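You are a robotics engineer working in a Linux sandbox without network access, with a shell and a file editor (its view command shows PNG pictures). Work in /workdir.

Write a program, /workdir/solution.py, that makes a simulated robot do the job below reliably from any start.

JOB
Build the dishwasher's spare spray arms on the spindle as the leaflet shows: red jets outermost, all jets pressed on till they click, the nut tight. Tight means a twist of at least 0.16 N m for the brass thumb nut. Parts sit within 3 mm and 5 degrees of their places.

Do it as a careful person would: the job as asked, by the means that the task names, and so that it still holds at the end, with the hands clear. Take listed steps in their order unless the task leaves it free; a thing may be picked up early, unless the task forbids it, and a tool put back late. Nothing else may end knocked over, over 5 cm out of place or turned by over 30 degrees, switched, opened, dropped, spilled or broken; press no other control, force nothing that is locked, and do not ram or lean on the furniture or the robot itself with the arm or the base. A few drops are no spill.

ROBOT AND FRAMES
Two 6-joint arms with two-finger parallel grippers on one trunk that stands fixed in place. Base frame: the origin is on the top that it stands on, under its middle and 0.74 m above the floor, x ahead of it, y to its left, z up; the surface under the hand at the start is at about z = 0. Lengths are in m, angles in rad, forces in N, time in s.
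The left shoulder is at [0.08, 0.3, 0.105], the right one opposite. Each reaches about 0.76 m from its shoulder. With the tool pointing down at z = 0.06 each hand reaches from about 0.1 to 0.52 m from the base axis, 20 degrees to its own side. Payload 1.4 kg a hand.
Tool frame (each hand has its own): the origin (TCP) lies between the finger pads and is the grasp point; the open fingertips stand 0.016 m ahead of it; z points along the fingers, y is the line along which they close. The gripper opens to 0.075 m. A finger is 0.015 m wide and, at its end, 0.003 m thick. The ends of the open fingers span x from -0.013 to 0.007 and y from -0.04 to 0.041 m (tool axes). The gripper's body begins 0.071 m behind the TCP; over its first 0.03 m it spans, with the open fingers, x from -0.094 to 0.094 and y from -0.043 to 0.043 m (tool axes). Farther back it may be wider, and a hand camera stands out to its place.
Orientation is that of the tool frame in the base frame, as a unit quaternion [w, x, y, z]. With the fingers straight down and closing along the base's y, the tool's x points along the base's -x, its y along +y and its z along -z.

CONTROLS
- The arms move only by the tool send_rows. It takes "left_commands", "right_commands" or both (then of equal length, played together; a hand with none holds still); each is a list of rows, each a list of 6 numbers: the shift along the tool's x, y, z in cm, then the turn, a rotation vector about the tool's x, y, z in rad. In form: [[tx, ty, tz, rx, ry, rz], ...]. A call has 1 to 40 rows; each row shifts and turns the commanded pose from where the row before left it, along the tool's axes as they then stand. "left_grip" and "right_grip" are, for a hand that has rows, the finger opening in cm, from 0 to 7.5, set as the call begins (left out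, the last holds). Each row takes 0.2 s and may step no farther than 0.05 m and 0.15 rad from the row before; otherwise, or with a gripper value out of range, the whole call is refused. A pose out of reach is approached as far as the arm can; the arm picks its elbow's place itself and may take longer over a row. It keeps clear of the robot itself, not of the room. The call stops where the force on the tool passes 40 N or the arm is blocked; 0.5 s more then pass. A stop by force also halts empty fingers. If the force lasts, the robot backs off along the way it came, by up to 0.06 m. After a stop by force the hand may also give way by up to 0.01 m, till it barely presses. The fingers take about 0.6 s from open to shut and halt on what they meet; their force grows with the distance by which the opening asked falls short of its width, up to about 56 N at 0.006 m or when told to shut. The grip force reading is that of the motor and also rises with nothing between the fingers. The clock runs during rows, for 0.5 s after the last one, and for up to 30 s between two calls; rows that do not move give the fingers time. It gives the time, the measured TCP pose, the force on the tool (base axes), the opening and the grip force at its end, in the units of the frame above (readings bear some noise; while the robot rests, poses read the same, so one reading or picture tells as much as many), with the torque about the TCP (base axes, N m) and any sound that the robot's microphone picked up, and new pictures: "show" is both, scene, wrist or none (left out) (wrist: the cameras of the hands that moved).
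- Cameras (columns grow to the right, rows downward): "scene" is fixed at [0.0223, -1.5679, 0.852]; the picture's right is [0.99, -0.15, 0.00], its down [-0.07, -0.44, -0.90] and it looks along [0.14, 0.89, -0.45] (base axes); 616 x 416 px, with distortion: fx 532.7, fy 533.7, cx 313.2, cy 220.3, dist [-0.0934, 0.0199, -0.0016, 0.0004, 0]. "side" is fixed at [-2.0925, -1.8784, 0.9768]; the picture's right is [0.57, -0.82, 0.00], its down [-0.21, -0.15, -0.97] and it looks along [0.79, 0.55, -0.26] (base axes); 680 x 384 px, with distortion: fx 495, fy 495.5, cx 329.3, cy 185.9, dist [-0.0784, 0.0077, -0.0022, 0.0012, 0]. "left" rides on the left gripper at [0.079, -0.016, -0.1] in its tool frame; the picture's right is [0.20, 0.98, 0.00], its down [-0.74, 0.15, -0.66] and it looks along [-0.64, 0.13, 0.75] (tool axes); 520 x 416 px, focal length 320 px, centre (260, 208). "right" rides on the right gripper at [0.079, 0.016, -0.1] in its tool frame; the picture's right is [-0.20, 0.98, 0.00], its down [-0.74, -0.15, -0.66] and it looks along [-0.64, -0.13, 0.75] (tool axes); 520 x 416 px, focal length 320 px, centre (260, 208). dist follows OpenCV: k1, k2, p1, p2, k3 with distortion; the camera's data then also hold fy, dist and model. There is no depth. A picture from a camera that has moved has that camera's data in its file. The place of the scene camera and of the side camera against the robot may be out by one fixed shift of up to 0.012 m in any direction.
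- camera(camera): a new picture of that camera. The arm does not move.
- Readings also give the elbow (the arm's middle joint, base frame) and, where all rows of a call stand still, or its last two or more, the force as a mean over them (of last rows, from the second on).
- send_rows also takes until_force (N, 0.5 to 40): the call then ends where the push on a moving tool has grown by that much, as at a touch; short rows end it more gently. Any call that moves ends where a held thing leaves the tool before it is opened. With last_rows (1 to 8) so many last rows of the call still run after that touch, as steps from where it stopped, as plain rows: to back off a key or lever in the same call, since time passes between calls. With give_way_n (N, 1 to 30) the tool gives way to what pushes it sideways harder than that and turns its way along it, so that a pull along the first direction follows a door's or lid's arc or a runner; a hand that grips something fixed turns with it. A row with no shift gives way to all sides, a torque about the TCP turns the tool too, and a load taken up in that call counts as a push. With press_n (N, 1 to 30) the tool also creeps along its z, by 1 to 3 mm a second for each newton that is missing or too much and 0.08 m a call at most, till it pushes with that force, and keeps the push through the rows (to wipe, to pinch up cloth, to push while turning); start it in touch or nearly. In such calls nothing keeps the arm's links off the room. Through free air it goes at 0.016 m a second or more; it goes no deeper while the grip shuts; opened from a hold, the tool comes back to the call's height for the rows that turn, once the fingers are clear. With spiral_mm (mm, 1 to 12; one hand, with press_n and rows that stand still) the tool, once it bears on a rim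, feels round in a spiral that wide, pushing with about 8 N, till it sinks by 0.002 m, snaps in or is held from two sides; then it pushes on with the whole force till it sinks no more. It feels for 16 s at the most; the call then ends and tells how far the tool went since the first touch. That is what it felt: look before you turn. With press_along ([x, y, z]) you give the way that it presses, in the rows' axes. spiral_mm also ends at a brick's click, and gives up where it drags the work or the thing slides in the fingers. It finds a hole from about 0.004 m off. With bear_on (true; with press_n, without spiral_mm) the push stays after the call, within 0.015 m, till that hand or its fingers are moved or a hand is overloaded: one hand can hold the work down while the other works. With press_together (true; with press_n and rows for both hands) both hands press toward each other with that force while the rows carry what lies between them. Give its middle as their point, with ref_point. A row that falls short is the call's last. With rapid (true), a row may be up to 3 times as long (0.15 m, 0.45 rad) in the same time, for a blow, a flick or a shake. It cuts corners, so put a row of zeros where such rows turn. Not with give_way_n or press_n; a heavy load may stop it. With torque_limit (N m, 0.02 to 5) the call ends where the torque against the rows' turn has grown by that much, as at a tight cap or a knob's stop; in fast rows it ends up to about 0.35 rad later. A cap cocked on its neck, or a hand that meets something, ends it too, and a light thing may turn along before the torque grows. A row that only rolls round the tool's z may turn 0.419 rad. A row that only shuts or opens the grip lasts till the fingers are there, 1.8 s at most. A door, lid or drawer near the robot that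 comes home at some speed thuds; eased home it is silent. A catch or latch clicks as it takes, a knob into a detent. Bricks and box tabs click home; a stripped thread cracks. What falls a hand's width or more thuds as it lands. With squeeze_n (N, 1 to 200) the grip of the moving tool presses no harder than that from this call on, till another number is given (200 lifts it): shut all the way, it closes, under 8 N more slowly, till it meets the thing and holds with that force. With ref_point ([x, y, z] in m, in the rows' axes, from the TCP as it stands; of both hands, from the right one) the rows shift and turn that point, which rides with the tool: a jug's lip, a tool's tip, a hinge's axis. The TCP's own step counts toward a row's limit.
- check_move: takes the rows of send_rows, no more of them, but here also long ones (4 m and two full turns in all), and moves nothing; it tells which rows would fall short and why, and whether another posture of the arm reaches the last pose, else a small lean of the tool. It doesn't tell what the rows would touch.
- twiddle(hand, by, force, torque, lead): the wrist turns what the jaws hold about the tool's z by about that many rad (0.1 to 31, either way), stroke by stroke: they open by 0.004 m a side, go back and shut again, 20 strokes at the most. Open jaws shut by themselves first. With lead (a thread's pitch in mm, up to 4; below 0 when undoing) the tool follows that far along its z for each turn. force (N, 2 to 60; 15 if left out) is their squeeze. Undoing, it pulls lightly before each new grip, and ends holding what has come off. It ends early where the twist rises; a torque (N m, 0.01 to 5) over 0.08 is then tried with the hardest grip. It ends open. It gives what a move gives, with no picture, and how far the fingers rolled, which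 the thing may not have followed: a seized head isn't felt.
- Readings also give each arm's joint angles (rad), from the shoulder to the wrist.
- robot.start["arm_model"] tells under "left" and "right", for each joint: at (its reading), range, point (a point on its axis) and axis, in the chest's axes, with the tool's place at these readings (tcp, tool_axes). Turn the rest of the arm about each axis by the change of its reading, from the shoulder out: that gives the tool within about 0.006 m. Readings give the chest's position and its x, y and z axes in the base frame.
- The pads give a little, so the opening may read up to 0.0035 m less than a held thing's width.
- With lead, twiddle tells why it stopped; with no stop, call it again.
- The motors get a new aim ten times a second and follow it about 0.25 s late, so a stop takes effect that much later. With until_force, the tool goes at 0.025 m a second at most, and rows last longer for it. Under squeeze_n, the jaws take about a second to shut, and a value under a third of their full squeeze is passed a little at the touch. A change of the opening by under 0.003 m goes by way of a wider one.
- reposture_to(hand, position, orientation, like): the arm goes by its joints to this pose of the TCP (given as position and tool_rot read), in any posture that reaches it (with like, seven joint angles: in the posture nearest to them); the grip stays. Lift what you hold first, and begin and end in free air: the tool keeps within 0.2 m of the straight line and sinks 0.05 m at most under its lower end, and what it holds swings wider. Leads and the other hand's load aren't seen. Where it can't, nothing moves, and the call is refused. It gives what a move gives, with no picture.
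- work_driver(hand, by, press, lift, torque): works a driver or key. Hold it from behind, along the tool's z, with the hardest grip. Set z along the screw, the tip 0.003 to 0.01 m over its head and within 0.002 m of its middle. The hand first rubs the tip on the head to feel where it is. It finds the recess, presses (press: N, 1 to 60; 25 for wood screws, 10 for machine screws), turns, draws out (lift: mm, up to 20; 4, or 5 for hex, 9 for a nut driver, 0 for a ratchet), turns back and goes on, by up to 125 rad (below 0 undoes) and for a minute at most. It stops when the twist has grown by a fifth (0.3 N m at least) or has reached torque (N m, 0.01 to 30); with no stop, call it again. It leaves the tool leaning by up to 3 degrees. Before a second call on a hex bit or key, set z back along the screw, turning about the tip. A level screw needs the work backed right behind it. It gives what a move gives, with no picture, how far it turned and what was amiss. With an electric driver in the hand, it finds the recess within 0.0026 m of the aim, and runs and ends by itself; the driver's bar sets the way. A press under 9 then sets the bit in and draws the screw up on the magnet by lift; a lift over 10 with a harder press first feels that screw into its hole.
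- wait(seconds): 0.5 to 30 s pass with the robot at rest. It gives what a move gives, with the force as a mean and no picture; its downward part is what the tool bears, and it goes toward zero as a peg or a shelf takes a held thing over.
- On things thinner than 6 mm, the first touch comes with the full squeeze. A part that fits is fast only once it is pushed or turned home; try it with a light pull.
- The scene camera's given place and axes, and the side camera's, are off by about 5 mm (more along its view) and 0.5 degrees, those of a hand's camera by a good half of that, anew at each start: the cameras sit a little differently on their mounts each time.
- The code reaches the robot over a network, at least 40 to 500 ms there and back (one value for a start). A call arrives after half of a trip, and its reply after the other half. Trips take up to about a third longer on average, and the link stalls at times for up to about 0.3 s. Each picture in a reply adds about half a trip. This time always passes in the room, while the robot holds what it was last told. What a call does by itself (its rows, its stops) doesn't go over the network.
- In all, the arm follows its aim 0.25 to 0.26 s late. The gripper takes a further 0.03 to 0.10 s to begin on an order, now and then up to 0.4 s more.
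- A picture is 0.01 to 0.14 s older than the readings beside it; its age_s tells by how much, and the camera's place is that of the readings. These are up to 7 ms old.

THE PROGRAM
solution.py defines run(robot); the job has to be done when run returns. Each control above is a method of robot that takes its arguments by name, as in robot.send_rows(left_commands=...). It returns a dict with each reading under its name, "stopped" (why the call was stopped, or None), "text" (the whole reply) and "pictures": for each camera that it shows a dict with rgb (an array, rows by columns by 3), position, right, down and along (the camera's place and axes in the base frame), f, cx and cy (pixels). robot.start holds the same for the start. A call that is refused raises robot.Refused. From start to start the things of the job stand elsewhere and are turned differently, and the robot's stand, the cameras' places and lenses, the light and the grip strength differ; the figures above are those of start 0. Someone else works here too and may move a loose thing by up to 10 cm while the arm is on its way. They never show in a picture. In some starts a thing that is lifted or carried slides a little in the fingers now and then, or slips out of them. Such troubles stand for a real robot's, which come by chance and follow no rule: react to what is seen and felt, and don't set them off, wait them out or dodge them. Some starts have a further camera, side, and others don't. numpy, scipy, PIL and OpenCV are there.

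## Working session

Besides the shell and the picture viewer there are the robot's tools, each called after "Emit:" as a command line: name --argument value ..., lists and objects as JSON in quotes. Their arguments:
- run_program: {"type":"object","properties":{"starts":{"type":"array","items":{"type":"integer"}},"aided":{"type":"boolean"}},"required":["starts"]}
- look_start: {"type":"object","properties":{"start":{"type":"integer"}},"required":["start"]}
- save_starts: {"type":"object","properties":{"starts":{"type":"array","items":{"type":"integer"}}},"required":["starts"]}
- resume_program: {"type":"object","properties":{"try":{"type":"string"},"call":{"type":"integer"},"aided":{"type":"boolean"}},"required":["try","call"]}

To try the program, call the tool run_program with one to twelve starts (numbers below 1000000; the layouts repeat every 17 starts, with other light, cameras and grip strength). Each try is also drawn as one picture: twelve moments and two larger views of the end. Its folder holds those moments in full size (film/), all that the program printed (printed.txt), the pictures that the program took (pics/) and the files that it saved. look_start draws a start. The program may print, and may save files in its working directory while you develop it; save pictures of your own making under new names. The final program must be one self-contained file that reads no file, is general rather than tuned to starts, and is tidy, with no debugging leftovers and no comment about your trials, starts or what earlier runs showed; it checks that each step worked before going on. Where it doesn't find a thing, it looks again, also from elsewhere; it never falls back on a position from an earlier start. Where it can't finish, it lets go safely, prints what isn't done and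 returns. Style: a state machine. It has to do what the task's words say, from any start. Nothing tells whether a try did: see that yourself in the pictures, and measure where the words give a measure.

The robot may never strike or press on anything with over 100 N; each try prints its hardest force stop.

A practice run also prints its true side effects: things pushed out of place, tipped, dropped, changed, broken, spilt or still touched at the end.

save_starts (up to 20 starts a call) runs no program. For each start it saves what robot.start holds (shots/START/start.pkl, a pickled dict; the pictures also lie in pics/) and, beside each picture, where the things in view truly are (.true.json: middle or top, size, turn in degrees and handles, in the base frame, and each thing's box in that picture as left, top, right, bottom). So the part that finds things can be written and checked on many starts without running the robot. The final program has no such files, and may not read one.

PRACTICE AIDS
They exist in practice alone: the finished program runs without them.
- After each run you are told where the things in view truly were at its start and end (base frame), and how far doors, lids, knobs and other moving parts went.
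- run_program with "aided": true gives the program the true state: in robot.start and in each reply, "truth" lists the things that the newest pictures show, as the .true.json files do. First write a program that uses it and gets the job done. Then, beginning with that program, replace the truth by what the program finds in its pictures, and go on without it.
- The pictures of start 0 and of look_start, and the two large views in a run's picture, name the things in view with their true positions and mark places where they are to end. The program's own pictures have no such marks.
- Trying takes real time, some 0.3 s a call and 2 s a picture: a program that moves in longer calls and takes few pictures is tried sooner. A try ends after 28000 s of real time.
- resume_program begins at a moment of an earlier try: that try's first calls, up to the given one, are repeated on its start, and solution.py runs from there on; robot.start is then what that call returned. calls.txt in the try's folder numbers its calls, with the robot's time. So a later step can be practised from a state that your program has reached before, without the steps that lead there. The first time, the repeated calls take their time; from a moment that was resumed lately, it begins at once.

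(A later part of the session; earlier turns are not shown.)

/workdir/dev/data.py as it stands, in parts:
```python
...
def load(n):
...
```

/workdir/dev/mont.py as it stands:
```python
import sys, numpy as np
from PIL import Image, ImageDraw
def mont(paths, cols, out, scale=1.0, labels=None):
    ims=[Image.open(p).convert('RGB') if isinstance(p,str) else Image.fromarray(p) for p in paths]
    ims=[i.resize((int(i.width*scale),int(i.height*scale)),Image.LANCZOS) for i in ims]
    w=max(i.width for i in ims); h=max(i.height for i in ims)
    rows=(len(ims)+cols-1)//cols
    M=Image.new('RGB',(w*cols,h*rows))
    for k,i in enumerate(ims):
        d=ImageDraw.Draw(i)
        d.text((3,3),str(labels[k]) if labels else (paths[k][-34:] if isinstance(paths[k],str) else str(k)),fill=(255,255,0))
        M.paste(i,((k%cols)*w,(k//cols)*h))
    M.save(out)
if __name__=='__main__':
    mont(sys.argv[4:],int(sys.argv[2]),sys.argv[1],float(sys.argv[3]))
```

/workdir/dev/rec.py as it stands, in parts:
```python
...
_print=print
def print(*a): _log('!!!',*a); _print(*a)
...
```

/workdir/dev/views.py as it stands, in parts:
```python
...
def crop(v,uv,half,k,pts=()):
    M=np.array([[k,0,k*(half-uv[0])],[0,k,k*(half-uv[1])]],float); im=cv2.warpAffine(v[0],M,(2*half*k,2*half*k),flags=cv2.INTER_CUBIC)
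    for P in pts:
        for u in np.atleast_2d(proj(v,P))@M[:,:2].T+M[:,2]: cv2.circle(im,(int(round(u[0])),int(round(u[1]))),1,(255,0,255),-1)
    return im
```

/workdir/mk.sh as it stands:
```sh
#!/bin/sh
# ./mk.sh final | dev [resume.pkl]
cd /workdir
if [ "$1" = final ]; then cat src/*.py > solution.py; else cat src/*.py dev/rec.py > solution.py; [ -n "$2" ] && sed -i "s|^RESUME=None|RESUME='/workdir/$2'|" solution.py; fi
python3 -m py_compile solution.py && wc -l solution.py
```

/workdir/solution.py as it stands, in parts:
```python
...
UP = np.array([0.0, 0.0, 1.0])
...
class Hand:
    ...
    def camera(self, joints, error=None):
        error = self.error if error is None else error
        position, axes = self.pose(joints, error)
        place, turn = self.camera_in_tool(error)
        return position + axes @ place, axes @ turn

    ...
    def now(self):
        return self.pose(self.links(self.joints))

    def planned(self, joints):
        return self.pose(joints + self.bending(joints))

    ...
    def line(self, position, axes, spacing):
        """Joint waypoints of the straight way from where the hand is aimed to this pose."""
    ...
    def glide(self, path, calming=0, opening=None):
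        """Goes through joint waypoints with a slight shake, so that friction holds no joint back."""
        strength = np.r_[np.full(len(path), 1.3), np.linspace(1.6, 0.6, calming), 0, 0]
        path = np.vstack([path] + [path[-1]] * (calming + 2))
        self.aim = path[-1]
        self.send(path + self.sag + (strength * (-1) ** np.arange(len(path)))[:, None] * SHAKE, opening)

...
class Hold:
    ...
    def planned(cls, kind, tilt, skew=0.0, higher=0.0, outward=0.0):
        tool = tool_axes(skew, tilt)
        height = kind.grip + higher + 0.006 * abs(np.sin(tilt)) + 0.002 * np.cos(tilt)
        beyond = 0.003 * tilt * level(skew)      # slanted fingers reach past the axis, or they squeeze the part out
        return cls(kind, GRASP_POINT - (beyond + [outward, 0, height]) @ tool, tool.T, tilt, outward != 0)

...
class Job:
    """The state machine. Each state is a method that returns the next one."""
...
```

```bash
cd /workdir; cat dev/rec.py dev/runs.py dev/tr.py; ls runs/043_start140 | head -30; grep -n "" runs/043_start140/log.txt | grep -n -i "thin" | head -20
```

```text
# ======================= DEV ONLY =======================
import pickle as _pk, time as _tm, functools as _ft, traceback as _tb
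np.set_printoptions(precision=1,suppress=True,linewidth=200)
_NM={RING:'slide ring',WIDE:'wide wash arm',BUSH:'spacer bush',THIN:'thin rinse arm',NUT:'brass thumb nut',BLUE:'wash jet',RED:'drive jet',YELLOW:'rinse jet'}
_LOG=open('log.txt','w')
def _log(*a): _LOG.write(' '.join(map(str,a))+'\n'); _LOG.flush()
class Recorder:
    def __init__(s,r): s._r=r; s.start=r.start; s.Refused=r.Refused; s.log=[('start',{},s.strip(r.start))]; s.n=0; s.last=r.start; s.truth=[]; s.clock=0
    def strip(s,d): return {k:({c:{a:b for a,b in p.items() if a!='rgb'} for c,p in v.items()} if k=='pictures' else v) for k,v in d.items() if k!='text' or d.get('stopped') or d.get('heard')}
    def __getattr__(s,name):
        def call(**kw):
            s.n+=1
            try: d=getattr(s._r,name)(**kw)
            except s.Refused as e: s.log.append((name,None,str(e))); raise
            s.log.append((name,{k:(len(v) if k.endswith('commands') else v) for k,v in kw.items()},s.strip(d))); s.last=d; s.clock=d.get('clock',s.clock)
            if d.get('pictures'): s.truth=d.get('truth',[])
            if d.get('heard') or d.get('stopped'): _log('      #%d'%s.n,'HEARD',d.get('heard'),'STOP',d.get('stopped'))
            return d
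        return call
    def dump(s): _pk.dump(s.log,open('calls.pkl','wb'))
def _near(rob,kind,centre):
    c=[t for t in rob.truth if t['name']==_NM[kind.fallen or kind]]
    if not c: return ''
    t=min(c,key=lambda t:np.linalg.norm(t['centre']-centre)); return 'true-believed %s tilt %s yaw %s'%(1000*(np.array(t['centre'])-centre),t['tilt'],t['yaw'])
def _wrap(cls,name,after):
    f=getattr(cls,name)
    @_ft.wraps(f)
    def g(self,*a,**k):
        r=f(self,*a,**k); after(self,r,*a,**k); return r
    setattr(cls,name,g)
def _state(name):
    f=getattr(Job,name)
    @_ft.wraps(f)
    def g(self):
        _log('#%d t=%.0f cpu=%.0f'%(self.robot.n,self.robot.clock,_tm.process_time()),name.upper()); 
        if name=='choose' and self.hold is None:
            rb=self.robot; self.robot=None
            for h in self.hands: h.robot=None
            try: _pk.dump(_plain(self),open('job_%03d.pkl'%rb.n,'wb'))
            finally:
                self.robot=rb
                for h in self.hands: h.robot=rb
        r=f(self); p=self.plan
        if name=='choose' and r==self.fetch: _log('   plan',p.thing.kind.name,p.hand.side,'cost %.1f tilt %.2f open %.0f'%(p.cost,p.hold.tilt,p.opening*1e3),'at',p.thing.top*1e3,'yaw %.0f'%np.degrees(p.pick_yaw),'->',p.goal.foot*1e3,'aside'*p.goal.aside)
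        if name=='choose' and r==self.turn_arm: _log('   turn',self.turning[0].name,'%.1f'%np.degrees(self.turning[1]))
        if name=='fetch': _log('   ',_near(self.robot,p.thing.kind,p.thing.top-p.thing.kind.height/2*UP))
        return r
    setattr(Job,name,g)
import io as _io
_KINDS={k.name:k for k in PARTS+(SPINDLE,*ON_SIDE.values(),*UPTURNED.values())}
class _P(_pk.Pickler):
    def persistent_id(s,o):
        if isinstance(o,Kind): return ('kind',o.name)
        if isinstance(o,type) and o.__name__ in globals() and globals()[o.__name__] is o and o.__module__==Job.__module__: return ('class',o.__name__)
    def reducer_override(s,o):
        if type(o).__module__==Job.__module__ and not isinstance(o,(type,Kind)) and hasattr(o,'__dict__') and not callable(o):
            import copyreg; return copyreg._reconstructor,(type(o),object,None),dict(o.__dict__)
        return NotImplemented
class _U(_pk.Unpickler):
    def persistent_load(s,p): return _KINDS[p[1]] if p[0]=='kind' else globals()[p[1]]
def _plain(job):
    j=copy(job); j.window={h:replace(w,rgb=None,tones=None,clear=np.packbits(w.clear>.5)) for h,w in job.window.items()}; b=_io.BytesIO(); _P(b).dump(j); return b.getvalue()
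def _restore(path):
    j=_U(_io.BytesIO(_pk.load(open(path,'rb')))).load()
    for w in j.window.values(): w.clear=np.unpackbits(w.clear).reshape(416,520).astype(np.float32)
    return j
for _n in [n for n in 'survey search choose fetch grasp carry find_spot put_down thread check_stack press leave_jet turn_arm start_nut unblock reach_nut tighten inspect recover give_up upend tumble nudge'.split() if hasattr(Job,n)]: _state(_n)
_wrap(Hand,'settle',lambda h,r,p,*a,**k:_log('      settle #%d z %.0f miss'%(h.robot.n,p[2]*1e3),r*1e3,'sag',(h.sag*1e3).round()))
def _mh(j,r,shot,loose):
    p,R=j.hand.pose(shot.joints); h=j.hold; _log('      held #%d'%j.robot.n,'shift',None if r is None else r@R*1e3,'foot',h.foot*1e3,'w %.1f'%(j.hand.opening*1e3),_near(j.robot,h.kind,p+R@(h.foot+h.kind.height/2*h.axes[:,2])))
_wrap(Job,'measure_hold',_mh)
def _lk(j,shot,*a):
    b=j.bench; sp=[s for s in b.spindle.sightings if s.joints is shot.joints]
    _log('      look #%d'%j.robot.n,'spindle',[(1e3*(s.at_height(b.spindle.top[2]+s.lift)-b.spindle.top)[:2],round(s.quality,2)) for s in sp],'arms',[(a.name[:4],round(float(np.degrees(b.yaws[a])),1),[(t['yaw'],t['tilt']) for t in j.robot.truth if t['name']==a.name]) for a in b.arms_seen],'new',[(t.kind.name,t.top*1e3) for t in b.things if len(t.sightings)==1 and t.seen_in(shot.joints)])
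_wrap(Job,'look',_lk)
_wrap(Job,'regrip_nut',lambda j,r:_log('      regrip #%d z %.1f'%(j.robot.n,j.nut[2]*1e3),r*1e3,'twist before',j.robot.log[-2][2].get(j.hand.side+'_wrist_torque'),'w',j.robot.log[-2][2].get(j.hand.side+'_width')))
_wrap(Job,'held_foot',lambda j,r:j.hold.kind is NUT and _log('      nutfoot #%d'%j.robot.n,(r-j.plan.goal.foot)*1e3))
_LINKS={}; _GL=[]
_wrap(Hand,'shot',lambda h,r:_LINKS.__setitem__(h.robot.n,r.joints))
_g=Hand.glide
def _glide(h,path,calming=0,opening=None):
    before=h.joints; _g(h,path,calming,opening); _GL.append((h.robot.n,h.side,len(path),calming,before,h.aim,h.sag,h.joints,h.opening))
Hand.glide=_glide
def _sg(j,r,shot):
    g=j.plan.goal; o=''
    if r is None: return
    if g.nipple:
        a,d=g.nipple; T=[t for t in j.robot.truth if t['name']==a.name]; m=j.bench.nipple(a,d)-NIPPLE*UP
        if T: o='true-goal %s'%(1e3*(min((np.array(T[0]['centre'][:2]+[r[2]*0+a.seat+a.height-NIPPLE])+s*d*level(np.radians(T[0]['yaw'])) for s in(1,-1)),key=lambda p:np.linalg.norm(p-r))-r))
    else: m=j.bench.axis(j.hold.kind.seat)
    _log('      goal shift',(r-m)*1e3,o)
_wrap(Job,'sight_goal',_sg)
_print=print
def print(*a): _log('!!!',*a); _print(*a)
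RESUME=None
def run(robot):
    robot=Recorder(robot)
    try:
        if RESUME:
            job=_restore(RESUME); job.robot=robot; robot.n=int(RESUME.split('_')[-1][:-4])
            for h in job.hands: h.robot=robot
            job.survey=job.choose
        else: job=Job(robot)
        job.run(); _print('clock',robot.clock,'cpu %.0f'%_tm.process_time(),'calls',robot.n)
    except Exception: _log(_tb.format_exc()); raise
    finally: robot.dump(); _pk.dump(_LINKS,open('links.pkl','wb')); _pk.dump(_GL,open('glides.pkl','wb'))
"""helpers to read a dev run: shots with truth, saved jobs"""
import sys; sys.path.insert(0,'dev')
from data import *
import json,io,re
KN={'slide ring':S.RING,'wide wash arm':S.WIDE,'spacer bush':S.BUSH,'thin rinse arm':S.THIN,'brass thumb nut':S.NUT,'wash jet':S.BLUE,'drive jet':S.RED,'rinse jet':S.YELLOW}
_K={k.name:k for k in S.PARTS+(S.SPINDLE,*S.ON_SIDE.values(),*S.UPTURNED.values())}
class U(pickle.Unpickler):
    def persistent_load(s,p): return _K[p[1]] if p[0]=='kind' else getattr(S,p[1],S.Job)
def job_at(f,n=None):
    L=sorted(glob.glob(f+'/job_*.pkl')); p=L[-1] if n is None else max([x for x in L if int(x[-7:-4])<=n],default=L[0])
    j=U(io.BytesIO(pickle.load(open(p,'rb')))).load()
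    for w in j.window.values(): w.clear=np.unpackbits(w.clear).reshape(416,520).astype(np.float32)
    return j
def states(f):
    return [(int(m[1]),m[2]) for m in (re.match(r'#(\d+) t=\d+ cpu=\d+ (\w+)',l) for l in open(f+'/log.txt')) if m]
def pictures(f,hands):
    """yields call number, state, shot, truth, path"""
    log=pickle.load(open(f+'/calls.pkl','rb')); st=states(f); H={h.side:h for h in hands}
    P=sorted((p for p in glob.glob(f+'/pics/*.png') if '/000_' not in p),key=lambda p:int(os.path.basename(p).split('_')[0])); i=0
    links=pickle.load(open(f+'/links.pkl','rb')) if os.path.exists(f+'/links.pkl') else {}
    W={}
    for n,(name,kw,d) in enumerate(log):
        if isinstance(d,dict): W.update({k:v for k,v in d.items() if k.endswith('_width')})
        if n==0 or not isinstance(d,dict): continue
        for side,pic in (d.get('pictures') or {}).items():
            p=P[i]; i+=1; assert side in p,(p,n)
            h=H[side]; ax=h.picture_axes(pic)@h.mount[1].T; seed=np.array(d[side+'_joint angles'])[h.chain.used] if side+'_joint angles' in d else h.joints
            q=h.chain.inverse(pic['position']-ax@h.mount[0],ax,seed)[0]; h.joints=q
            s=S.Shot(h,cv2.imread(p)[...,::-1].copy(),links.get(n,q+h.bending(q)),W[side+'_width'],pic['f'],np.array([259.5,207.5])).locate(); s.q=q
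            yield n,([x for k,x in st if k<n] or [''])[-1],s,d.get('truth',[]),p
"""python3 dev/tr.py run a b : believed tool pose, force, ... for each call"""
import sys; sys.path.insert(0,'dev')
from runs import *
np.set_printoptions(precision=1,suppress=True,linewidth=200)
f=sys.argv[1]; log=pickle.load(open(f+'/calls.pkl','rb')); GL={g[0]:g for g in pickle.load(open(f+'/glides.pkl','rb'))}
for a,b in zip(map(int,sys.argv[2::2]),map(int,sys.argv[3::2])):
  j=job_at(f,a); H={h.side:h for h in j.hands}; print('--')
  for n in range(a,b+1):
    name,kw,d=log[n]
    if not isinstance(d,dict): print(n,name,d); continue
    if name=='camera':
        print(n,'camera'); continue
    side=[k.split('_')[0] for k in kw if k.endswith('commands')]; side=side[0] if side else kw.get('hand'); h=H[side]; h.read(d)
    p,R=h.planned(h.joints); aim=''
    if n in GL: aim=h.planned(GL[n][5])[0]*1e3
    print(n,kw.get(side+'_commands'),'p',p*1e3,'aim',aim,'F',np.array(d[side+'_contact_force']),'T',np.array(d[side+'_wrist_torque'])*100,'w %.1f'%(d[side+'_width']*1e3),'g',d[side+'_gripper_force'],d.get('heard') or '',(d.get('stopped') or '')[:60])
calls.pkl
calls.txt
film.png
glides.pkl
job_081.pkl
job_104.pkl
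job_122.pkl
job_146.pkl
job_170.pkl
job_188.pkl
job_211.pkl
job_234.pkl
job_259.pkl
job_284.pkl
job_312.pkl
job_316.pkl
job_345.pkl
job_350.pkl
job_375.pkl
job_400.pkl
job_466.pkl
job_474.pkl
job_478.pkl
job_500.pkl
job_526.pkl
job_552.pkl
job_578.pkl
job_608.pkl
job_685.pkl
job_698.pkl
267:267:   plan thin rinse arm right cost 0.7 tilt 0.45 open 46 at [ 209.2 -202.    20.8] yaw 358 -> [389.1  40.1  80. ] 
297:297:!!! the thin rinse arm doesn't slide down
302:302:!!! the thin rinse arm has shifted in the fingers
310:310:      look #466 spindle [] arms [] new [('thin rinse arm', array([237.5, 196.4,  23. ]))]
312:312:   plan thin rinse arm left cost 0.5 tilt 0.30 open 46 at [237.5 196.4  23. ] yaw 281 -> [389.2  40.1  80. ] 
315:315:      look #474 spindle [] arms [] new [('thin rinse arm', array([236.7, 201.5,  23. ]))]
316:316:!!! the thin rinse arm isn't where it was
320:320:      look #478 spindle [] arms [] new [('thin rinse arm', array([237.6, 198.9,  23. ]))]
322:322:   plan thin rinse arm left cost 0.5 tilt 0.30 open 46 at [237.6 198.9  23. ] yaw 281 -> [389.2  40.1  80. ] 
342:342:      look #500 spindle [(array([-1.4,  0.9]), 0.77)] arms [('thin', -0.0, [(-1.0, 0)]), ('wide', 268.9, [(-91.0, 0)])] new []
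355:355:      look #516 spindle [] arms [('thin', -0.1, [(-1.0, 0)]), ('wide', 268.9, [(-91.0, 0)])] new []
362:362:      look #526 spindle [(array([-2.3, -1.9]), 0.81)] arms [('thin', 0.3, [(0.0, 0)]), ('wide', 268.5, [(-91.0, 0)])] new []
367:367:      look #533 spindle [] arms [('thin', 0.3, [(0.0, 0)])] new [('yellow rinse jet', array([ 309.3, -111.9,   18. ]))]
375:375:      look #543 spindle [] arms [('thin', -0.7, [(0.0, 0)]), ('wide', 269.0, [(-91.0, 0)])] new []
382:382:      look #552 spindle [(array([-2.2, -0.1]), 0.6)] arms [('thin', -0.2, [(0.0, 0)]), ('wide', 269.0, [(-91.0, 0)])] new []
395:395:      look #569 spindle [(array([-0.5, -0.3]), 0.72)] arms [('thin', -0.2, [(0.0, 0)])] new []
402:402:      look #578 spindle [] arms [('thin', 1.4, [(1.0, 0)])] new []
415:415:      look #596 spindle [] arms [('thin', 0.2, [(1.0, 0)])] new []
422:422:      look #608 spindle [] arms [('thin', 0.6, [(0.0, 0)])] new []
435:435:      look #626 spindle [(array([ 0.5, -3.4]), 0.81)] arms [('thin', 0.0, [(0.0, 0)])] new []
```

```bash
cd /workdir; sed -n 264,282p runs/043_start140/log.txt; python3 dev/tr.py runs/043_start140 400 417; head -20 dev/data.py; python3 - <<'E'
import pickle
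log=pickle.load(open('/workdir/runs/043_start140/calls.pkl','rb'))
for n in range(404,417):
    name,kw,d=log[n]
    print(n,name,kw,d.get('right_joint angles'),d.get('right_elbow'),[(t['centre'],t['tilt'],t['yaw']) for t in d.get('truth',[]) if 'thin' in t['name']])
print(log[0][2]['arm_model']['right'])
E
```

```text
#399 t=1094 cpu=121 CHECK_STACK
      look #400 spindle [(array([-0.8,  0.8]), 0.84)] arms [('wide', 269.1, [(-91.0, 0)])] new []
#400 t=1094 cpu=121 CHOOSE
   plan thin rinse arm right cost 0.7 tilt 0.45 open 46 at [ 209.2 -202.    20.8] yaw 358 -> [389.1  40.1  80. ] 
#400 t=1094 cpu=123 FETCH
      settle #405 z 64 miss [-1.7 -0.3 -0.5] sag [-0. -2. -1. -5.  2. -0.]
      look #406 spindle [] arms [] new []
    true-believed [-0.3  0.   2.3] tilt 1 yaw -179.0
#406 t=1111 cpu=124 GRASP
      settle #407 z 42 miss [-0.   0.4 -1. ] sag [ 3. -4. -2. -1.  6. -1.]
      settle #409 z 24 miss [-0.5 -0.1 -0.7] sag [-5. -0.  2. -6.  5. -3.]
      held #411 shift [-0.2 -0.  -0.2] foot [ 4.8 -0.  22.4] w 31.4 true-believed [-0.5  0.4  1.9] tilt 1 yaw -179.0
#411 t=1127 cpu=124 CARRY
      settle #416 z 146 miss [ 0.5 -0.4 -3.6] sag [  3. -19. -10.  -0.  11.   3.]
      look #417 spindle [] arms [('wide', 268.8, [(-91.0, 0)])] new []
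      held #417 shift [-0.1 -0.3 -0.2] foot [ 4.7 -0.3 22.2] w 30.8 true-believed [-1.5  0.1  1.3] tilt 29 yaw -174.0
      goal shift [0. 0. 0.] 
#417 t=1144 cpu=125 THREAD
      settle #420 z 137 miss [-1.9 -0.3 -0.4] sag [ -2. -14.  -2. -11.  -4.  -4.]
--
400 camera
401 20 p [188.2 452.  174.3] aim  F [1.8 0.5 1.6] T [-3. -1. -2.] w 75.0 g 0.0  
402 None p [188.3 452.  174.2] aim  F [-0.9 -0.6  0. ] T [-1.  2. -1.] w 75.0 g 0.0  
403 17 p [ 202.1 -201.4   76.2] aim  F [ 0.8 -1.5  0.3] T [-3.  9.  9.] w 46.2 g 0.0  
404 None p [ 202.1 -201.4   76.2] aim  F [ 0.2 -1.2  1.5] T [-1.  8.  5.] w 46.2 g 0.1  
405 15 p [ 203.  -202.2   63.6] aim [ 204.5 -201.8   64. ] F [-0.1  1.   0.5] T [-3.  6.  0.] w 46.2 g 0.1  
406 camera
407 19 p [ 204.5 -201.4   41.2] aim [ 204.5 -201.9   42. ] F [-1.1  2.3 -1. ] T [ 1. -1. -2.] w 46.2 g 0.0  
408 18 p [ 204.7 -200.5   26.6] aim [ 204.5 -201.9   24. ] F [1.9 1.8 1.9] T [3. 4. 2.] w 46.2 g 0.0  
409 15 p [ 204.3 -202.3   23.4] aim [ 204.5 -201.9   24. ] F [0.6 0.8 0. ] T [0. 5. 7.] w 46.2 g 0.0  
410 6 p [ 204.6 -202.4   23.4] aim  F [0.  0.1 1.3] T [-2.  5. -2.] w 31.4 g 54.3  
411 camera
412 14 p [ 203.3 -201.3  138.6] aim [ 204.5 -201.9  144. ] F [-0.4 -2.8 -5.3] T [10.  3.  5.] w 30.9 g 54.2  
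413 17 p [384.7  39.3 160.2] aim  F [0.9 1.4 0.6] T [5. 4. 1.] w 30.9 g 54.1  
414 None p [384.5  39.3 160.2] aim  F [-2.3 -2.6 -3.6] T [ 7. -3.  4.] w 30.8 g 54.4  
415 17 p [384.3  38.7 134. ] aim [383.7  40.4 146.4] F [-1.8 -2.  -5.2] T [ 8.  1. -3.] w 30.8 g 54.0  
416 15 p [383.9  40.5 143. ] aim [383.7  40.4 146.4] F [3.3 3.  0. ] T [1. 3. 0.] w 30.8 g 53.8  
417 camera
import sys,glob,pickle,os,importlib.util
os.environ.setdefault('OMP_NUM_THREADS','1')
sys.path.insert(0,'dev')
import numpy as np,cv2
from mont import mont
np.set_printoptions(precision=2,suppress=True,linewidth=220)
def module():
    src=''.join(open(f).read() for f in sorted(glob.glob('src/*.py'))); name=f'/tmp/sol_{os.getpid()}.py'; open(name,'w').write(src)
    spec=importlib.util.spec_from_file_location('sol',name); m=importlib.util.module_from_spec(spec); sys.modules['sol']=m; spec.loader.exec_module(m); return m
S=module()
KIND={'slide ring':'ring','wide wash arm':'wide','spacer bush':'bush','thin rinse arm':'thin','brass thumb nut':'nut','wash jet':'blue','drive jet':'red','rinse jet':'yellow'}
class Fake:
    class Refused(Exception): pass
    def __init__(s,st): s.start=st
def folder(n): return (glob.glob(f'runs/023_start{n}')+glob.glob(f'runs/024_start{n}'))[0]
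def truth(n):
    log=pickle.load(open(folder(n%17)+'/calls.pkl','rb')); T={}
    for _,_,d in log:
        for t in d.get('truth',[]):
            k=[k for k in T if k[0]==t['name'] and np.hypot(k[1]-t['centre'][0],k[2]-t['centre'][1])<.012]
404 reposture_to {'hand': 'right', 'position': [0.2022087030682585, -0.1939701476156822, 0.08023479192147091], 'orientation': [0.23116211403513684, 0.03475482715741057, 0.9720459313307458, 0.021974676502917394], 'like': [0.744, -0.628, 0.0, 2.436, 0.963, 1.847, 0.75]} [0.744, -0.628, 0.0, 2.436, 0.963, 1.848, 0.75] [-0.0397, -0.3914, 0.3181] [([0.209, -0.202, 0.013], 1, -179.0)]
405 send_rows {'right_commands': 15} [0.747, -0.62, 0.0, 2.482, 0.916, 1.857, 0.764] [-0.039, -0.3914, 0.3207] [([0.209, -0.202, 0.013], 1, -179.0)]
406 camera {'camera': 'right'} None None [([0.209, -0.202, 0.013], 1, -179.0)]
407 send_rows {'right_commands': 19} [0.749, -0.607, 0.0, 2.569, 0.81, 1.859, 0.766] [-0.0373, -0.3891, 0.3193] [([0.209, -0.202, 0.013], 1, -179.0)]
408 send_rows {'right_commands': 18} [0.759, -0.597, 0.0, 2.625, 0.737, 1.866, 0.771] [-0.0314, -0.3873, 0.3253] [([0.209, -0.202, 0.013], 1, -179.0)]
409 send_rows {'right_commands': 15} [0.756, -0.588, 0.0, 2.634, 0.731, 1.869, 0.771] [-0.031, -0.3879, 0.3248] [([0.209, -0.202, 0.013], 1, -179.0)]
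410 send_rows {'right_commands': 6, 'squeeze_n': 200, 'right_grip': 0.0} [0.754, -0.588, 0.0, 2.634, 0.73, 1.868, 0.77] [-0.031, -0.3879, 0.3248] [([0.209, -0.202, 0.013], 1, -179.0)]
411 camera {'camera': 'right'} None None [([0.209, -0.202, 0.013], 1, -179.0)]
412 send_rows {'right_commands': 14} [0.735, -0.595, 0.0, 2.175, 1.192, 1.854, 0.756] [-0.0344, -0.3833, 0.3232] [([0.207, -0.201, 0.128], 29, -174.0)]
413 send_rows {'right_commands': 17} [0.866, 0.686, 0.0, 0.721, 1.405, 1.89, 0.88] [0.1808, -0.1585, 0.3072] [([0.388, 0.039, 0.149], 28, -174.0)]
414 reposture_to {'hand': 'right', 'position': [0.38154979059162997, 0.045665835909701954, 0.1763013531589282], 'orientation': [0.23218176916124528, 0.03576150014222636, 0.9717126421425504, 0.02423390758989507], 'like': [0.866, 0.686, 0.0, 0.721, 1.405, 1.89, 0.88]} [0.866, 0.686, 0.0, 0.723, 1.405, 1.89, 0.88] [0.1808, -0.1585, 0.3072] [([0.388, 0.039, 0.149], 28, -174.0)]
415 send_rows {'right_commands': 17} [0.867, 0.658, 0.0, 0.874, 1.3, 1.894, 0.885] [0.1754, -0.1639, 0.3126] [([0.388, 0.039, 0.123], 28, -173.0)]
416 send_rows {'right_commands': 15} [0.871, 0.648, 0.0, 0.857, 1.307, 1.895, 0.885] [0.1753, -0.1631, 0.3145] [([0.388, 0.04, 0.132], 29, -174.0)]
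{'at': [0.0089, 0.44593, 0.0, 1.28369, 1.42506, 1.55736, 0.01257], 'range': [[-2.58309, 3.01942], [-1.53589, 2.05949], [0.0, 0.0], [0.03491, 3.05433], [-1.53589, 1.53589], [0.03491, 3.10669], [-2.05949, 2.05949]], 'point': [[0.06, -0.3, -0.0409], [0.08, -0.2998, 0.0], [0.08, -0.2998, 0.0], [0.1939, -0.2988, 0.2382], [0.4452, -0.2966, 0.2587], [0.4838, -0.2962, 0.1842], [0.4438, -0.2961, 0.1494]], 'axis': [[0.0, 0.0, 1.0], [-0.0089, 1.0, 0.0], [0.0, 0.0, 0.0], [-0.0089, 1.0, 0.0], [-0.0089, 1.0, 0.0], [-0.9999, -0.0089, 0.0131], [-0.0133, 0.0132, -0.9998]], 'slides': [False, False, False, False, False, False, False], 'tcp': [0.3981, -0.2942, 0.019], 'tool_axes': [[-0.9999, 0.0038, 0.0133], [0.0039, 0.9999, 0.0132], [-0.0133, 0.0132, -0.9998]]}
```

```bash
cd /workdir; for d in runs/*; do n=${d##*start}; if [ $((n % 17)) -eq 4 ] && [ -f $d/log.txt ]; then echo "== $d"; grep -A9 "plan thin" $d/log.txt | grep "plan thin\|held" | head -4;  grep -A14 "plan thin" $d/log.txt | grep "held" | sed -n 2p; fi; done 2>/dev/null | cut -c1-190 | tail -40; grep -l "doesn't slide down" runs/*/printed.txt | tr '\n' ' '; ls runs/044_start157/pics | grep png | sort -n | awk -F_ '$1>395 && $1<500' | tr '\n' ' '
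```

```text
   plan thin rinse arm left cost 0.5 tilt 0.30 open 46 at [235.3 193.   23. ] yaw 276 -> [388.5  39.4  80. ] 
      held #475 shift [0.1 0.1 0.1] foot [ 3.4  0.1 21.8] w 30.9 true-believed [ 1.  -1.1  0.2] tilt 0 yaw -83.0
      held #399 shift [-0.6 -0.1 -0.9] foot [ 5.2  0.  23.4] w 31.2 true-believed [1.3 0.1 0.5] tilt 20 yaw -175.0
== runs/029_start38
   plan thin rinse arm right cost 0.7 tilt 0.45 open 46 at [ 207.8 -202.1   20.2] yaw 356 -> [388.3  39.4  80. ] 
      held #436 shift [-0.1 -0.2 -0.2] foot [ 7.  -0.2 23.7] w 31.0 true-believed [ 0.5 -0.1  1.8] tilt 1 yaw -179.0
   plan thin rinse arm left cost 0.5 tilt 0.30 open 46 at [234.5 192.8  23. ] yaw 275 -> [388.4  39.4  80. ] 
      held #465 shift [1.2 0.3 1.4] foot [ 3.3  0.3 22.5] w 31.2 true-believed [0.7 0.3 1.1] tilt 0 yaw -84.0
      held #442 shift None foot [ 7.  -0.2 23.7] w 30.8 true-believed [1.9 0.1 0.5] tilt 19 yaw -175.0
== runs/033_start55
   plan thin rinse arm right cost 0.7 tilt 0.45 open 46 at [ 208.2 -202.1   21. ] yaw 356 -> [388.5  39.5  80. ] 
      held #401 shift [ 0.  -0.5 -0.1] foot [ 5.3 -0.5 22.7] w 31.0 true-believed [0.5 0.6 1.7] tilt 1 yaw -179.0
   plan thin rinse arm left cost 0.5 tilt 0.30 open 46 at [235.1 193.7  23. ] yaw 265 -> [388.5  39.5  80. ] 
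   plan thin rinse arm left cost 0.5 tilt 0.30 open 46 at [235.7 195.9  23. ] yaw 265 -> [388.5  39.5  80. ] 
      held #407 shift None foot [ 5.3 -0.5 22.7] w 30.7 true-believed [1.3 0.9 0.4] tilt 21 yaw 174.0
== runs/034_start55
== runs/036_start72
   plan thin rinse arm right cost 0.7 tilt 0.45 open 46 at [ 208.4 -202.3   20.8] yaw 356 -> [388.3  39.4  80. ] 
      held #441 shift [ 0.1 -0.6 -0. ] foot [ 5.9 -0.6 22.9] w 31.1 true-believed [0.2 0.2 2.3] tilt 1 yaw -179.0
   plan thin rinse arm left cost 0.5 tilt 0.30 open 46 at [235.3 194.8  23. ] yaw 276 -> [388.2  39.4  80. ] 
      held #469 shift [0.6 0.1 0.7] foot [ 3.6  0.1 21.1] w 30.8 true-believed [ 1.6 -1.   0.6] tilt 0 yaw -83.0
      held #447 shift None foot [ 5.9 -0.6 22.9] w 30.7 true-believed [ 1.3 -0.3 -0.8] tilt 30 yaw -173.0
== runs/037_start89
   plan thin rinse arm right cost 0.7 tilt 0.45 open 46 at [ 209.2 -202.    20.4] yaw 0 -> [388.9  39.6  80. ] 
      held #409 shift [-0.5 -0.3 -0.6] foot [ 5.7 -0.3 21.9] w 31.0 true-believed [-0.3  0.1  2.4] tilt 1 yaw -179.0
   plan thin rinse arm left cost 0.5 tilt 0.30 open 46 at [238.8 194.8  23. ] yaw 258 -> [388.9  39.6  80. ] 
      held #439 shift [0.8 0.2 0.9] foot [ 4.   0.2 21.4] w 31.1 true-believed [0.6 1.2 1.2] tilt 0 yaw -102.0
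      held #415 shift None foot [ 5.7 -0.3 21.9] w 31.0 true-believed [ 0.1 -0.2  1. ] tilt 29 yaw 176.0
== runs/038_start106
   plan thin rinse arm right cost 0.7 tilt 0.45 open 46 at [ 208.9 -202.1   20.1] yaw 356 -> [389.2  39.6  80. ] 
      held #441 shift [-0.9 -0.1 -1. ] foot [ 4.9 -0.1 22.3] w 30.8 
   plan thin rinse arm left cost 0.5 tilt 0.30 open 46 at [240.9 192.4  23. ] yaw 285 -> [389.2  39.6  80. ] 
      held #538 shift [ 1.  -0.1  1.2] foot [ 4.2 -0.1 22.3] w 30.7 
      held #447 shift [-2.1  4.9 -2.7] foot [ 2.8  0.8 19.6] w 30.7 
== runs/043_start140
   plan thin rinse arm right cost 0.7 tilt 0.45 open 46 at [ 209.2 -202.    20.8] yaw 358 -> [389.1  40.1  80. ] 
      held #411 shift [-0.2 -0.  -0.2] foot [ 4.8 -0.  22.4] w 31.4 true-believed [-0.5  0.4  1.9] tilt 1 yaw -179.0
   plan thin rinse arm left cost 0.5 tilt 0.30 open 46 at [237.5 196.4  23. ] yaw 281 -> [389.2  40.1  80. ] 
   plan thin rinse arm left cost 0.5 tilt 0.30 open 46 at [237.6 198.9  23. ] yaw 281 -> [389.2  40.1  80. ] 
      held #417 shift [-0.1 -0.3 -0.2] foot [ 4.7 -0.3 22.2] w 30.8 true-believed [-1.5  0.1  1.3] tilt 29 yaw -174.0
runs/027_start21/printed.txt runs/027_start24/printed.txt runs/028_start33/printed.txt runs/028_start35/printed.txt runs/029_start33/printed.txt runs/029_start36/printed.txt runs/029_start39/printed.txt runs/038_start106/printed.txt runs/041_start123/printed.txt runs/043_start140/printed.txt runs/044_start157/printed.txt 400_right.png 405_right.png 412_right.png 424_right.png 431_left.png 438_left.png 444_left.png 452_left.png 458_right.png 462_right.png 469_right.png 
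```

```bash
cd /workdir; ls runs/044_start157/pics | grep png | sort -n | awk -F_ '$1>440 && $1<580' | tr '\n' ' '; python3 - <<'E'
from PIL import Image
import glob
fs=sorted(glob.glob('/workdir/runs/044_start157/pics/*.png'),key=lambda f:int(f.split('/')[-1].split('_')[0]))
fs=[f for f in fs if 455<int(f.split('/')[-1].split('_')[0])][:6]
m=Image.new('RGB',(520*3,416*2))
for i,f in enumerate(fs): m.paste(Image.open(f).convert('RGB'),(520*(i%3),416*(i//3)))
m.save('/tmp/m.png'); print(fs)
E
```

```text
444_left.png 452_left.png 458_right.png 462_right.png 469_right.png 509_right.png 515_right.png 520_right.png 529_left.png 533_left.png 538_left.png 542_left.png 549_left.png 556_left.png 562_right.png 566_right.png 572_right.png ['/workdir/runs/044_start157/pics/458_right.png', '/workdir/runs/044_start157/pics/462_right.png', '/workdir/runs/044_start157/pics/469_right.png', '/workdir/runs/044_start157/pics/509_right.png', '/workdir/runs/044_start157/pics/515_right.png', '/workdir/runs/044_start157/pics/520_right.png']
```

View /tmp/m.png

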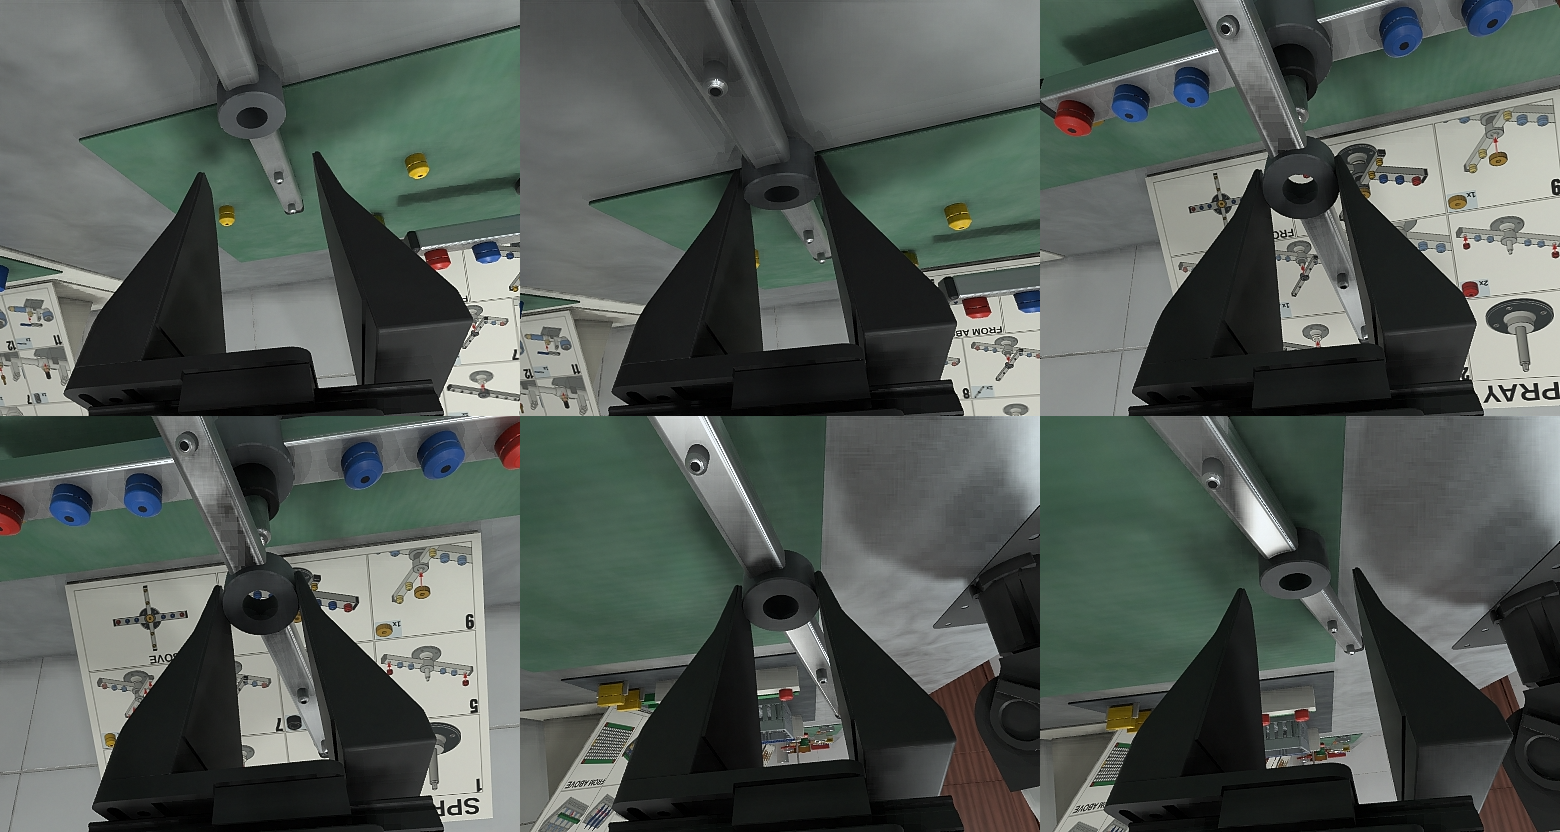

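```bash
cd /workdir; ./mk.sh dev runs/043_start140/job_400.pkl; cat >> solution.py <<'E'

def _carry(self):
    h=self.hand; p,R=h.planned(h.aim)
    for i in range(1,14):
        h.glide(h.line(p+0.01*i*UP,R,0.01))
        d=self.robot.last
        _print(i,h.now()[0]*1e3,[(t['centre'],t['tilt'],t['yaw']) for t in d['truth'] if 'thin' in t['name']],d['right_contact_force'],d['right_width'])
        if i in (6,9,12):
            self.robot.camera(camera='scene'); self.robot.camera(camera='right')
            try: self.robot.camera(camera='side'); self.robot.camera(camera='right')
            except Exception as e: pass
    return None
Job.carry=_carry
E
sed -n 400,404p runs/043_start140/calls.txt | cut -c1-120
```

```text
2468 solution.py
400 1094.5 s camera
401 1101.6 s send_rows
402 1102.5 s reposture_to
403 1106.8 s send_rows
404 1107.7 s reposture_to
```

Emit:
resume_program --try "043_start140" --call 400 --aided true

```text
start 140: the program ran to its end; ended at 1142 s after 36 calls; force stops 0; side effects: sa rinse is still touched; picture: runs/045_start140/film.png
truly, at the start (base frame, m): slide ring middle [0.331, 0.377, 0.008], turned -8.0 degrees; wide wash arm middle [0.257, 0.211, 0.016], turned -89.0 degrees; spacer bush middle [0.281, -0.046, 0.011], turned -75.0 degrees; thin rinse arm middle [0.209, -0.202, 0.013], turned -179.0 degrees; brass thumb nut middle [0.424, -0.134, 0.011], turned -92.0 degrees; wash jet middle [0.376, 0.096, 0.011], turned 116.0 degrees; wash jet middle [0.346, -0.011, 0.011], turned -49.0 degrees; wash jet middle [0.304, 0.03, 0.011], turned 176.0 degrees; wash jet middle [0.415, 0.367, 0.011], turned 32.0 degrees; drive jet middle [0.417, 0.229, 0.011], turned -61.0 degrees; drive jet middle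 [0.448, -0.061, 0.011], turned 9.0 degrees; rinse jet middle [0.336, -0.26, 0.011], turned 174.0 degrees; rinse jet middle [0.364, 0.146, 0.011], turned 63.0 degrees; rinse jet middle [0.38, -0.075, 0.011], turned 167.0 degrees; rack tag middle [0.474, 0.453, 0.02], turned -90.0 degrees; push pin middle [0.409, 0.485, 0.024], turned -90.0 degrees
truly, at the end (base frame, m): wide wash arm middle [0.389, 0.04, 0.051], turned -91.0 degrees; spacer bush middle [0.389, 0.04, 0.072], turned -120.0 degrees; thin rinse arm middle [0.207, -0.202, 0.139], turned -173.0 degrees; brass thumb nut middle [0.424, -0.134, 0.011], turned -92.0 degrees; wash jet middle [0.387, -0.053, 0.064], turned 146.0 degrees; wash jet middle [0.391, 0.133, 0.065], turned 18.0 degrees; wash jet middle [0.388, -0.015, 0.064], turned -178.0 degrees; wash jet middle [0.39, 0.095, 0.064], turned -60.0 degrees; drive jet middle [0.391, 0.171, 0.064], turned -143.0 degrees; drive jet middle [0.387, -0.091, 0.064], turned 91.0 degrees; rinse jet middle [0.238, -0.006, 0.011], turned -20.0 degrees; rinse jet middle [0.336, -0.26, 0.011], turned 174.0 degrees; rinse jet middle [0.236, -0.056, 0.011], turned 93.0 degrees; rinse jet middle [0.313, -0.105, 0.011], turned 166.0 degrees; push pin middle [0.259, 0.485, 0.024], turned -90.0 degrees; push pin middle [0.309, 0.485, 0.024], turned -90.0 degrees
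1 [ 202.4 -203.    29.4] [([0.207, -0.204, 0.019], 1, -179.0)] [-1.7, -3.4, -3.4] 0.0311
2 [ 202.5 -203.3   38.1] [([0.207, -0.203, 0.028], 1, -179.0)] [-1.7, -3.7, -4.8] 0.0311
3 [ 204.3 -202.8   49.8] [([0.208, -0.202, 0.04], 5, -179.0)] [-2.7, -1.5, -4.8] 0.0308
4 [ 204.3 -201.8   58.6] [([0.209, -0.202, 0.048], 8, -178.0)] [-1.5, -0.9, -6.4] 0.0308
5 [ 205.4 -198.7   69. ] [([0.21, -0.199, 0.059], 13, -178.0)] [-0.5, -1.5, -6.2] 0.0308
6 [ 205.3 -195.7   78.5] [([0.21, -0.195, 0.068], 17, -178.0)] [-1.4, 0.1, -6.6] 0.0309
7 [ 204.6 -193.5   88.6] [([0.209, -0.194, 0.078], 22, -177.0)] [-0.6, -0.8, -6.7] 0.0309
8 [ 203.6 -196.1   97.9] [([0.208, -0.195, 0.088], 27, -176.0)] [-4.1, 1.6, -8.1] 0.0308
9 [ 201.2 -198.4  106.7] [([0.205, -0.197, 0.096], 31, -175.0)] [-3.0, 0.0, -8.2] 0.0308
10 [ 204.2 -198.7  120. ] [([0.208, -0.198, 0.11], 35, -173.0)] [-1.9, -1.3, -5.3] 0.0308
11 [ 204.2 -200.2  129.9] [([0.208, -0.2, 0.119], 36, -173.0)] [-2.3, -1.0, -5.7] 0.0308
12 [ 203.7 -201.1  139.7] [([0.208, -0.201, 0.129], 36, -173.0)] [-0.8, -2.3, -5.7] 0.0308
13 [ 202.7 -202.1  149.5] [([0.207, -0.202, 0.139], 35, -173.0)] [-1.6, -2.2, -4.8] 0.0308
not done: thin rinse arm, yellow rinse jet, brass thumb nut, tightening the nut
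clock 1141.5 cpu 2 calls 436
```

```bash
cd /workdir; ls runs/045_start140/pics runs/045_start140/film; cat runs/045_start140/pics/*scene.json | head -c 900
```

```text
runs/045_start140/film:
00_0s.png
01_40s.png
02_84s.png
03_124s.png
04_231s.png
05_328s.png
06_413s.png
07_582s.png
08_804s.png
09_996s.png
10_1128s.png
11_1142s.png

runs/045_start140/pics:
452_left.json
452_left.png
458_right.json
458_right.png
464_right.json
464_right.png
471_scene.json
471_scene.png
472_right.json
472_right.png
473_side.json
473_side.png
474_right.json
474_right.png
478_scene.json
478_scene.png
479_right.json
479_right.png
480_side.json
480_side.png
481_right.json
481_right.png
485_scene.json
485_scene.png
486_right.json
486_right.png
487_side.json
487_side.png
488_right.json
488_right.png
{"position": [-0.0846, 0.0023, 0.6161], "right": [0.0311, -0.9995, 0.0], "down": [-0.859, -0.0267, -0.5113], "along": [0.511, 0.0159, -0.8594], "f": 323.4, "cx": 313.2, "cy": 220.3, "fy": 324.0, "dist": [-0.0934, 0.0199, -0.0016, 0.0004, 0], "model": "radial", "age_s": 0.041}{"position": [-0.0846, 0.0023, 0.6161], "right": [0.0311, -0.9995, 0.0], "down": [-0.859, -0.0267, -0.5113], "along": [0.511, 0.0159, -0.8594], "f": 323.4, "cx": 313.2, "cy": 220.3, "fy": 324.0, "dist": [-0.0934, 0.0199, -0.0016, 0.0004, 0], "model": "radial", "age_s": 0.04}{"position": [-0.0846, 0.0023, 0.6161], "right": [0.0311, -0.9995, 0.0], "down": [-0.859, -0.0267, -0.5113], "along": [0.511, 0.0159, -0.8594], "f": 323.4, "cx": 313.2, "cy": 220.3, "fy": 324.0, "dist": [-0.0934, 0.0199, -0.0016, 0.0004, 0], "model": "radial", "age_s": 0.031}
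```

View /workdir/runs/045_start140/film.png

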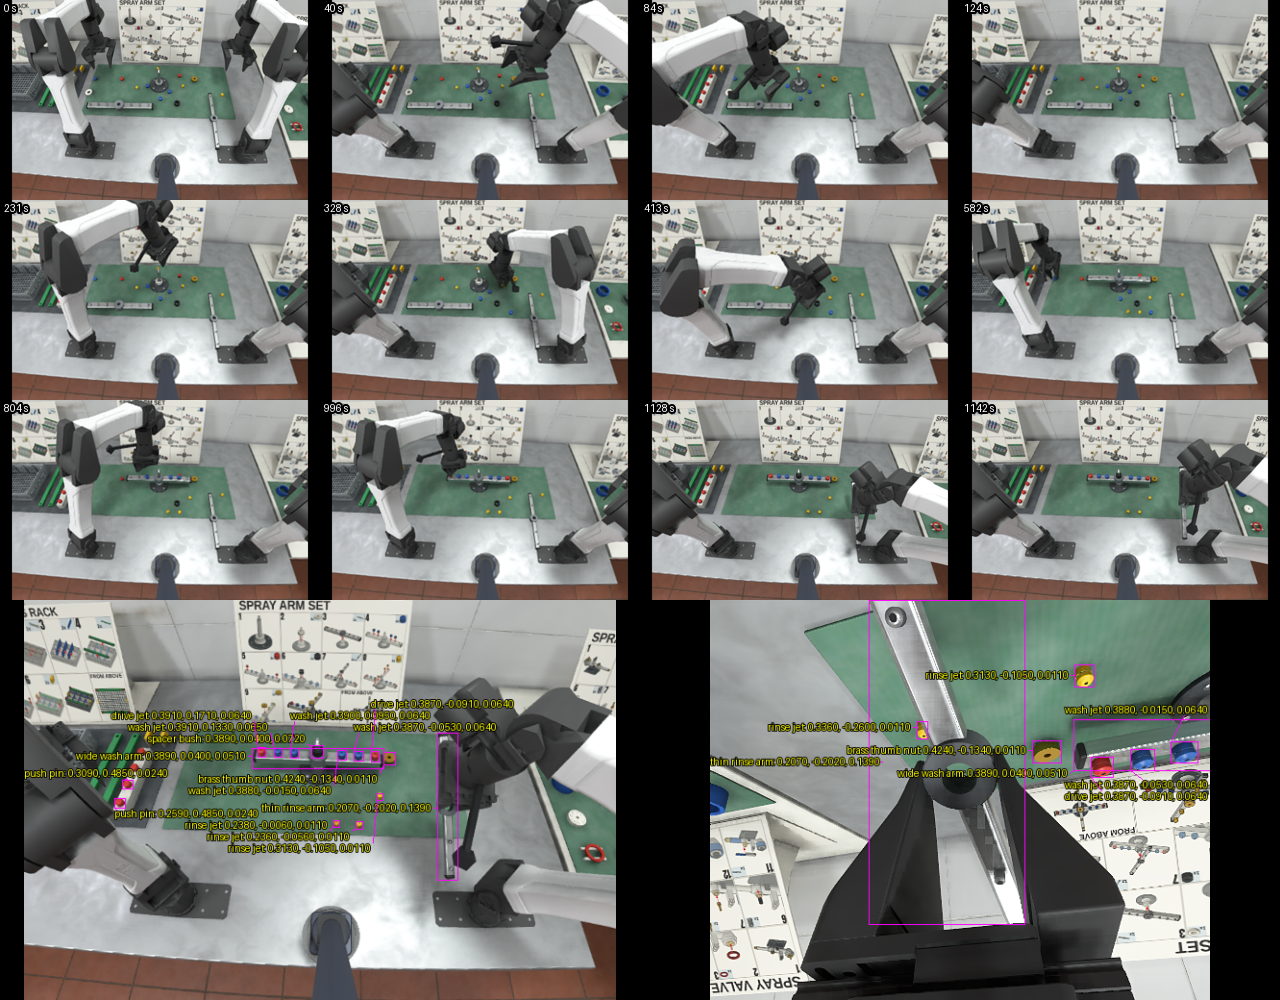

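```bash
cd /workdir; python3 - <<'E'
from PIL import Image, ImageDraw
import json,numpy as np,cv2
def proj(c,P):
    R=np.array([c['right'],c['down'],c['along']]); L=(np.array(P,float)-c['position'])@R.T
    K=np.array([[c['f'],0,c['cx']],[0,c.get('fy',c['f']),c['cy']],[0,0,1]])
    return cv2.projectPoints(L,np.zeros(3),np.zeros(3),K,np.array(c.get('dist',[0]*5),float))[0][:,0]
r='runs/045_start140/'
m=Image.new('RGB',(1500,1000))
for i,(f,j) in enumerate([('film/00_0s.png','pics/471_scene.json'),('pics/471_scene.png','pics/471_scene.json'),('pics/485_scene.png','pics/471_scene.json'),('pics/473_side.png','pics/473_side.json'),('pics/480_side.png','pics/473_side.json'),('pics/487_side.png','pics/473_side.json')]):
    c=json.load(open(r+j)); im=Image.open(r+f).convert('RGB'); print(im.size,c['position'])
    u,v=proj(c,[[0.08,-0.25,0.02]])[0].round(); w=80 if i<3 else 40
    cr=im.crop((u-w,v-w,u+w,v+w)).resize((500,500),Image.LANCZOS); d=ImageDraw.Draw(cr)
    for z,col in ((0,'red'),(0.03,'yellow')):
        for p in proj(c,[[x,y,z] for x in(.024,.096) for y in(-.4,-.2)]):
            q=(p-[u-w,v-w])*250/w; d.ellipse([q[0]-2,q[1]-2,q[0]+2,q[1]+2],fill=col)
    m.paste(cr,(500*(i%3),500*(i//3)))
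m.save('/tmp/m.png')
E
```

```text
(640, 400) [-0.0846, 0.0023, 0.6161]
(616, 416) [-0.0846, 0.0023, 0.6161]
(616, 416) [-0.0846, 0.0023, 0.6161]
(680, 384) [0.3442, -0.9638, 0.4483]
(680, 384) [0.3442, -0.9638, 0.4483]
(680, 384) [0.3442, -0.9638, 0.4483]
```

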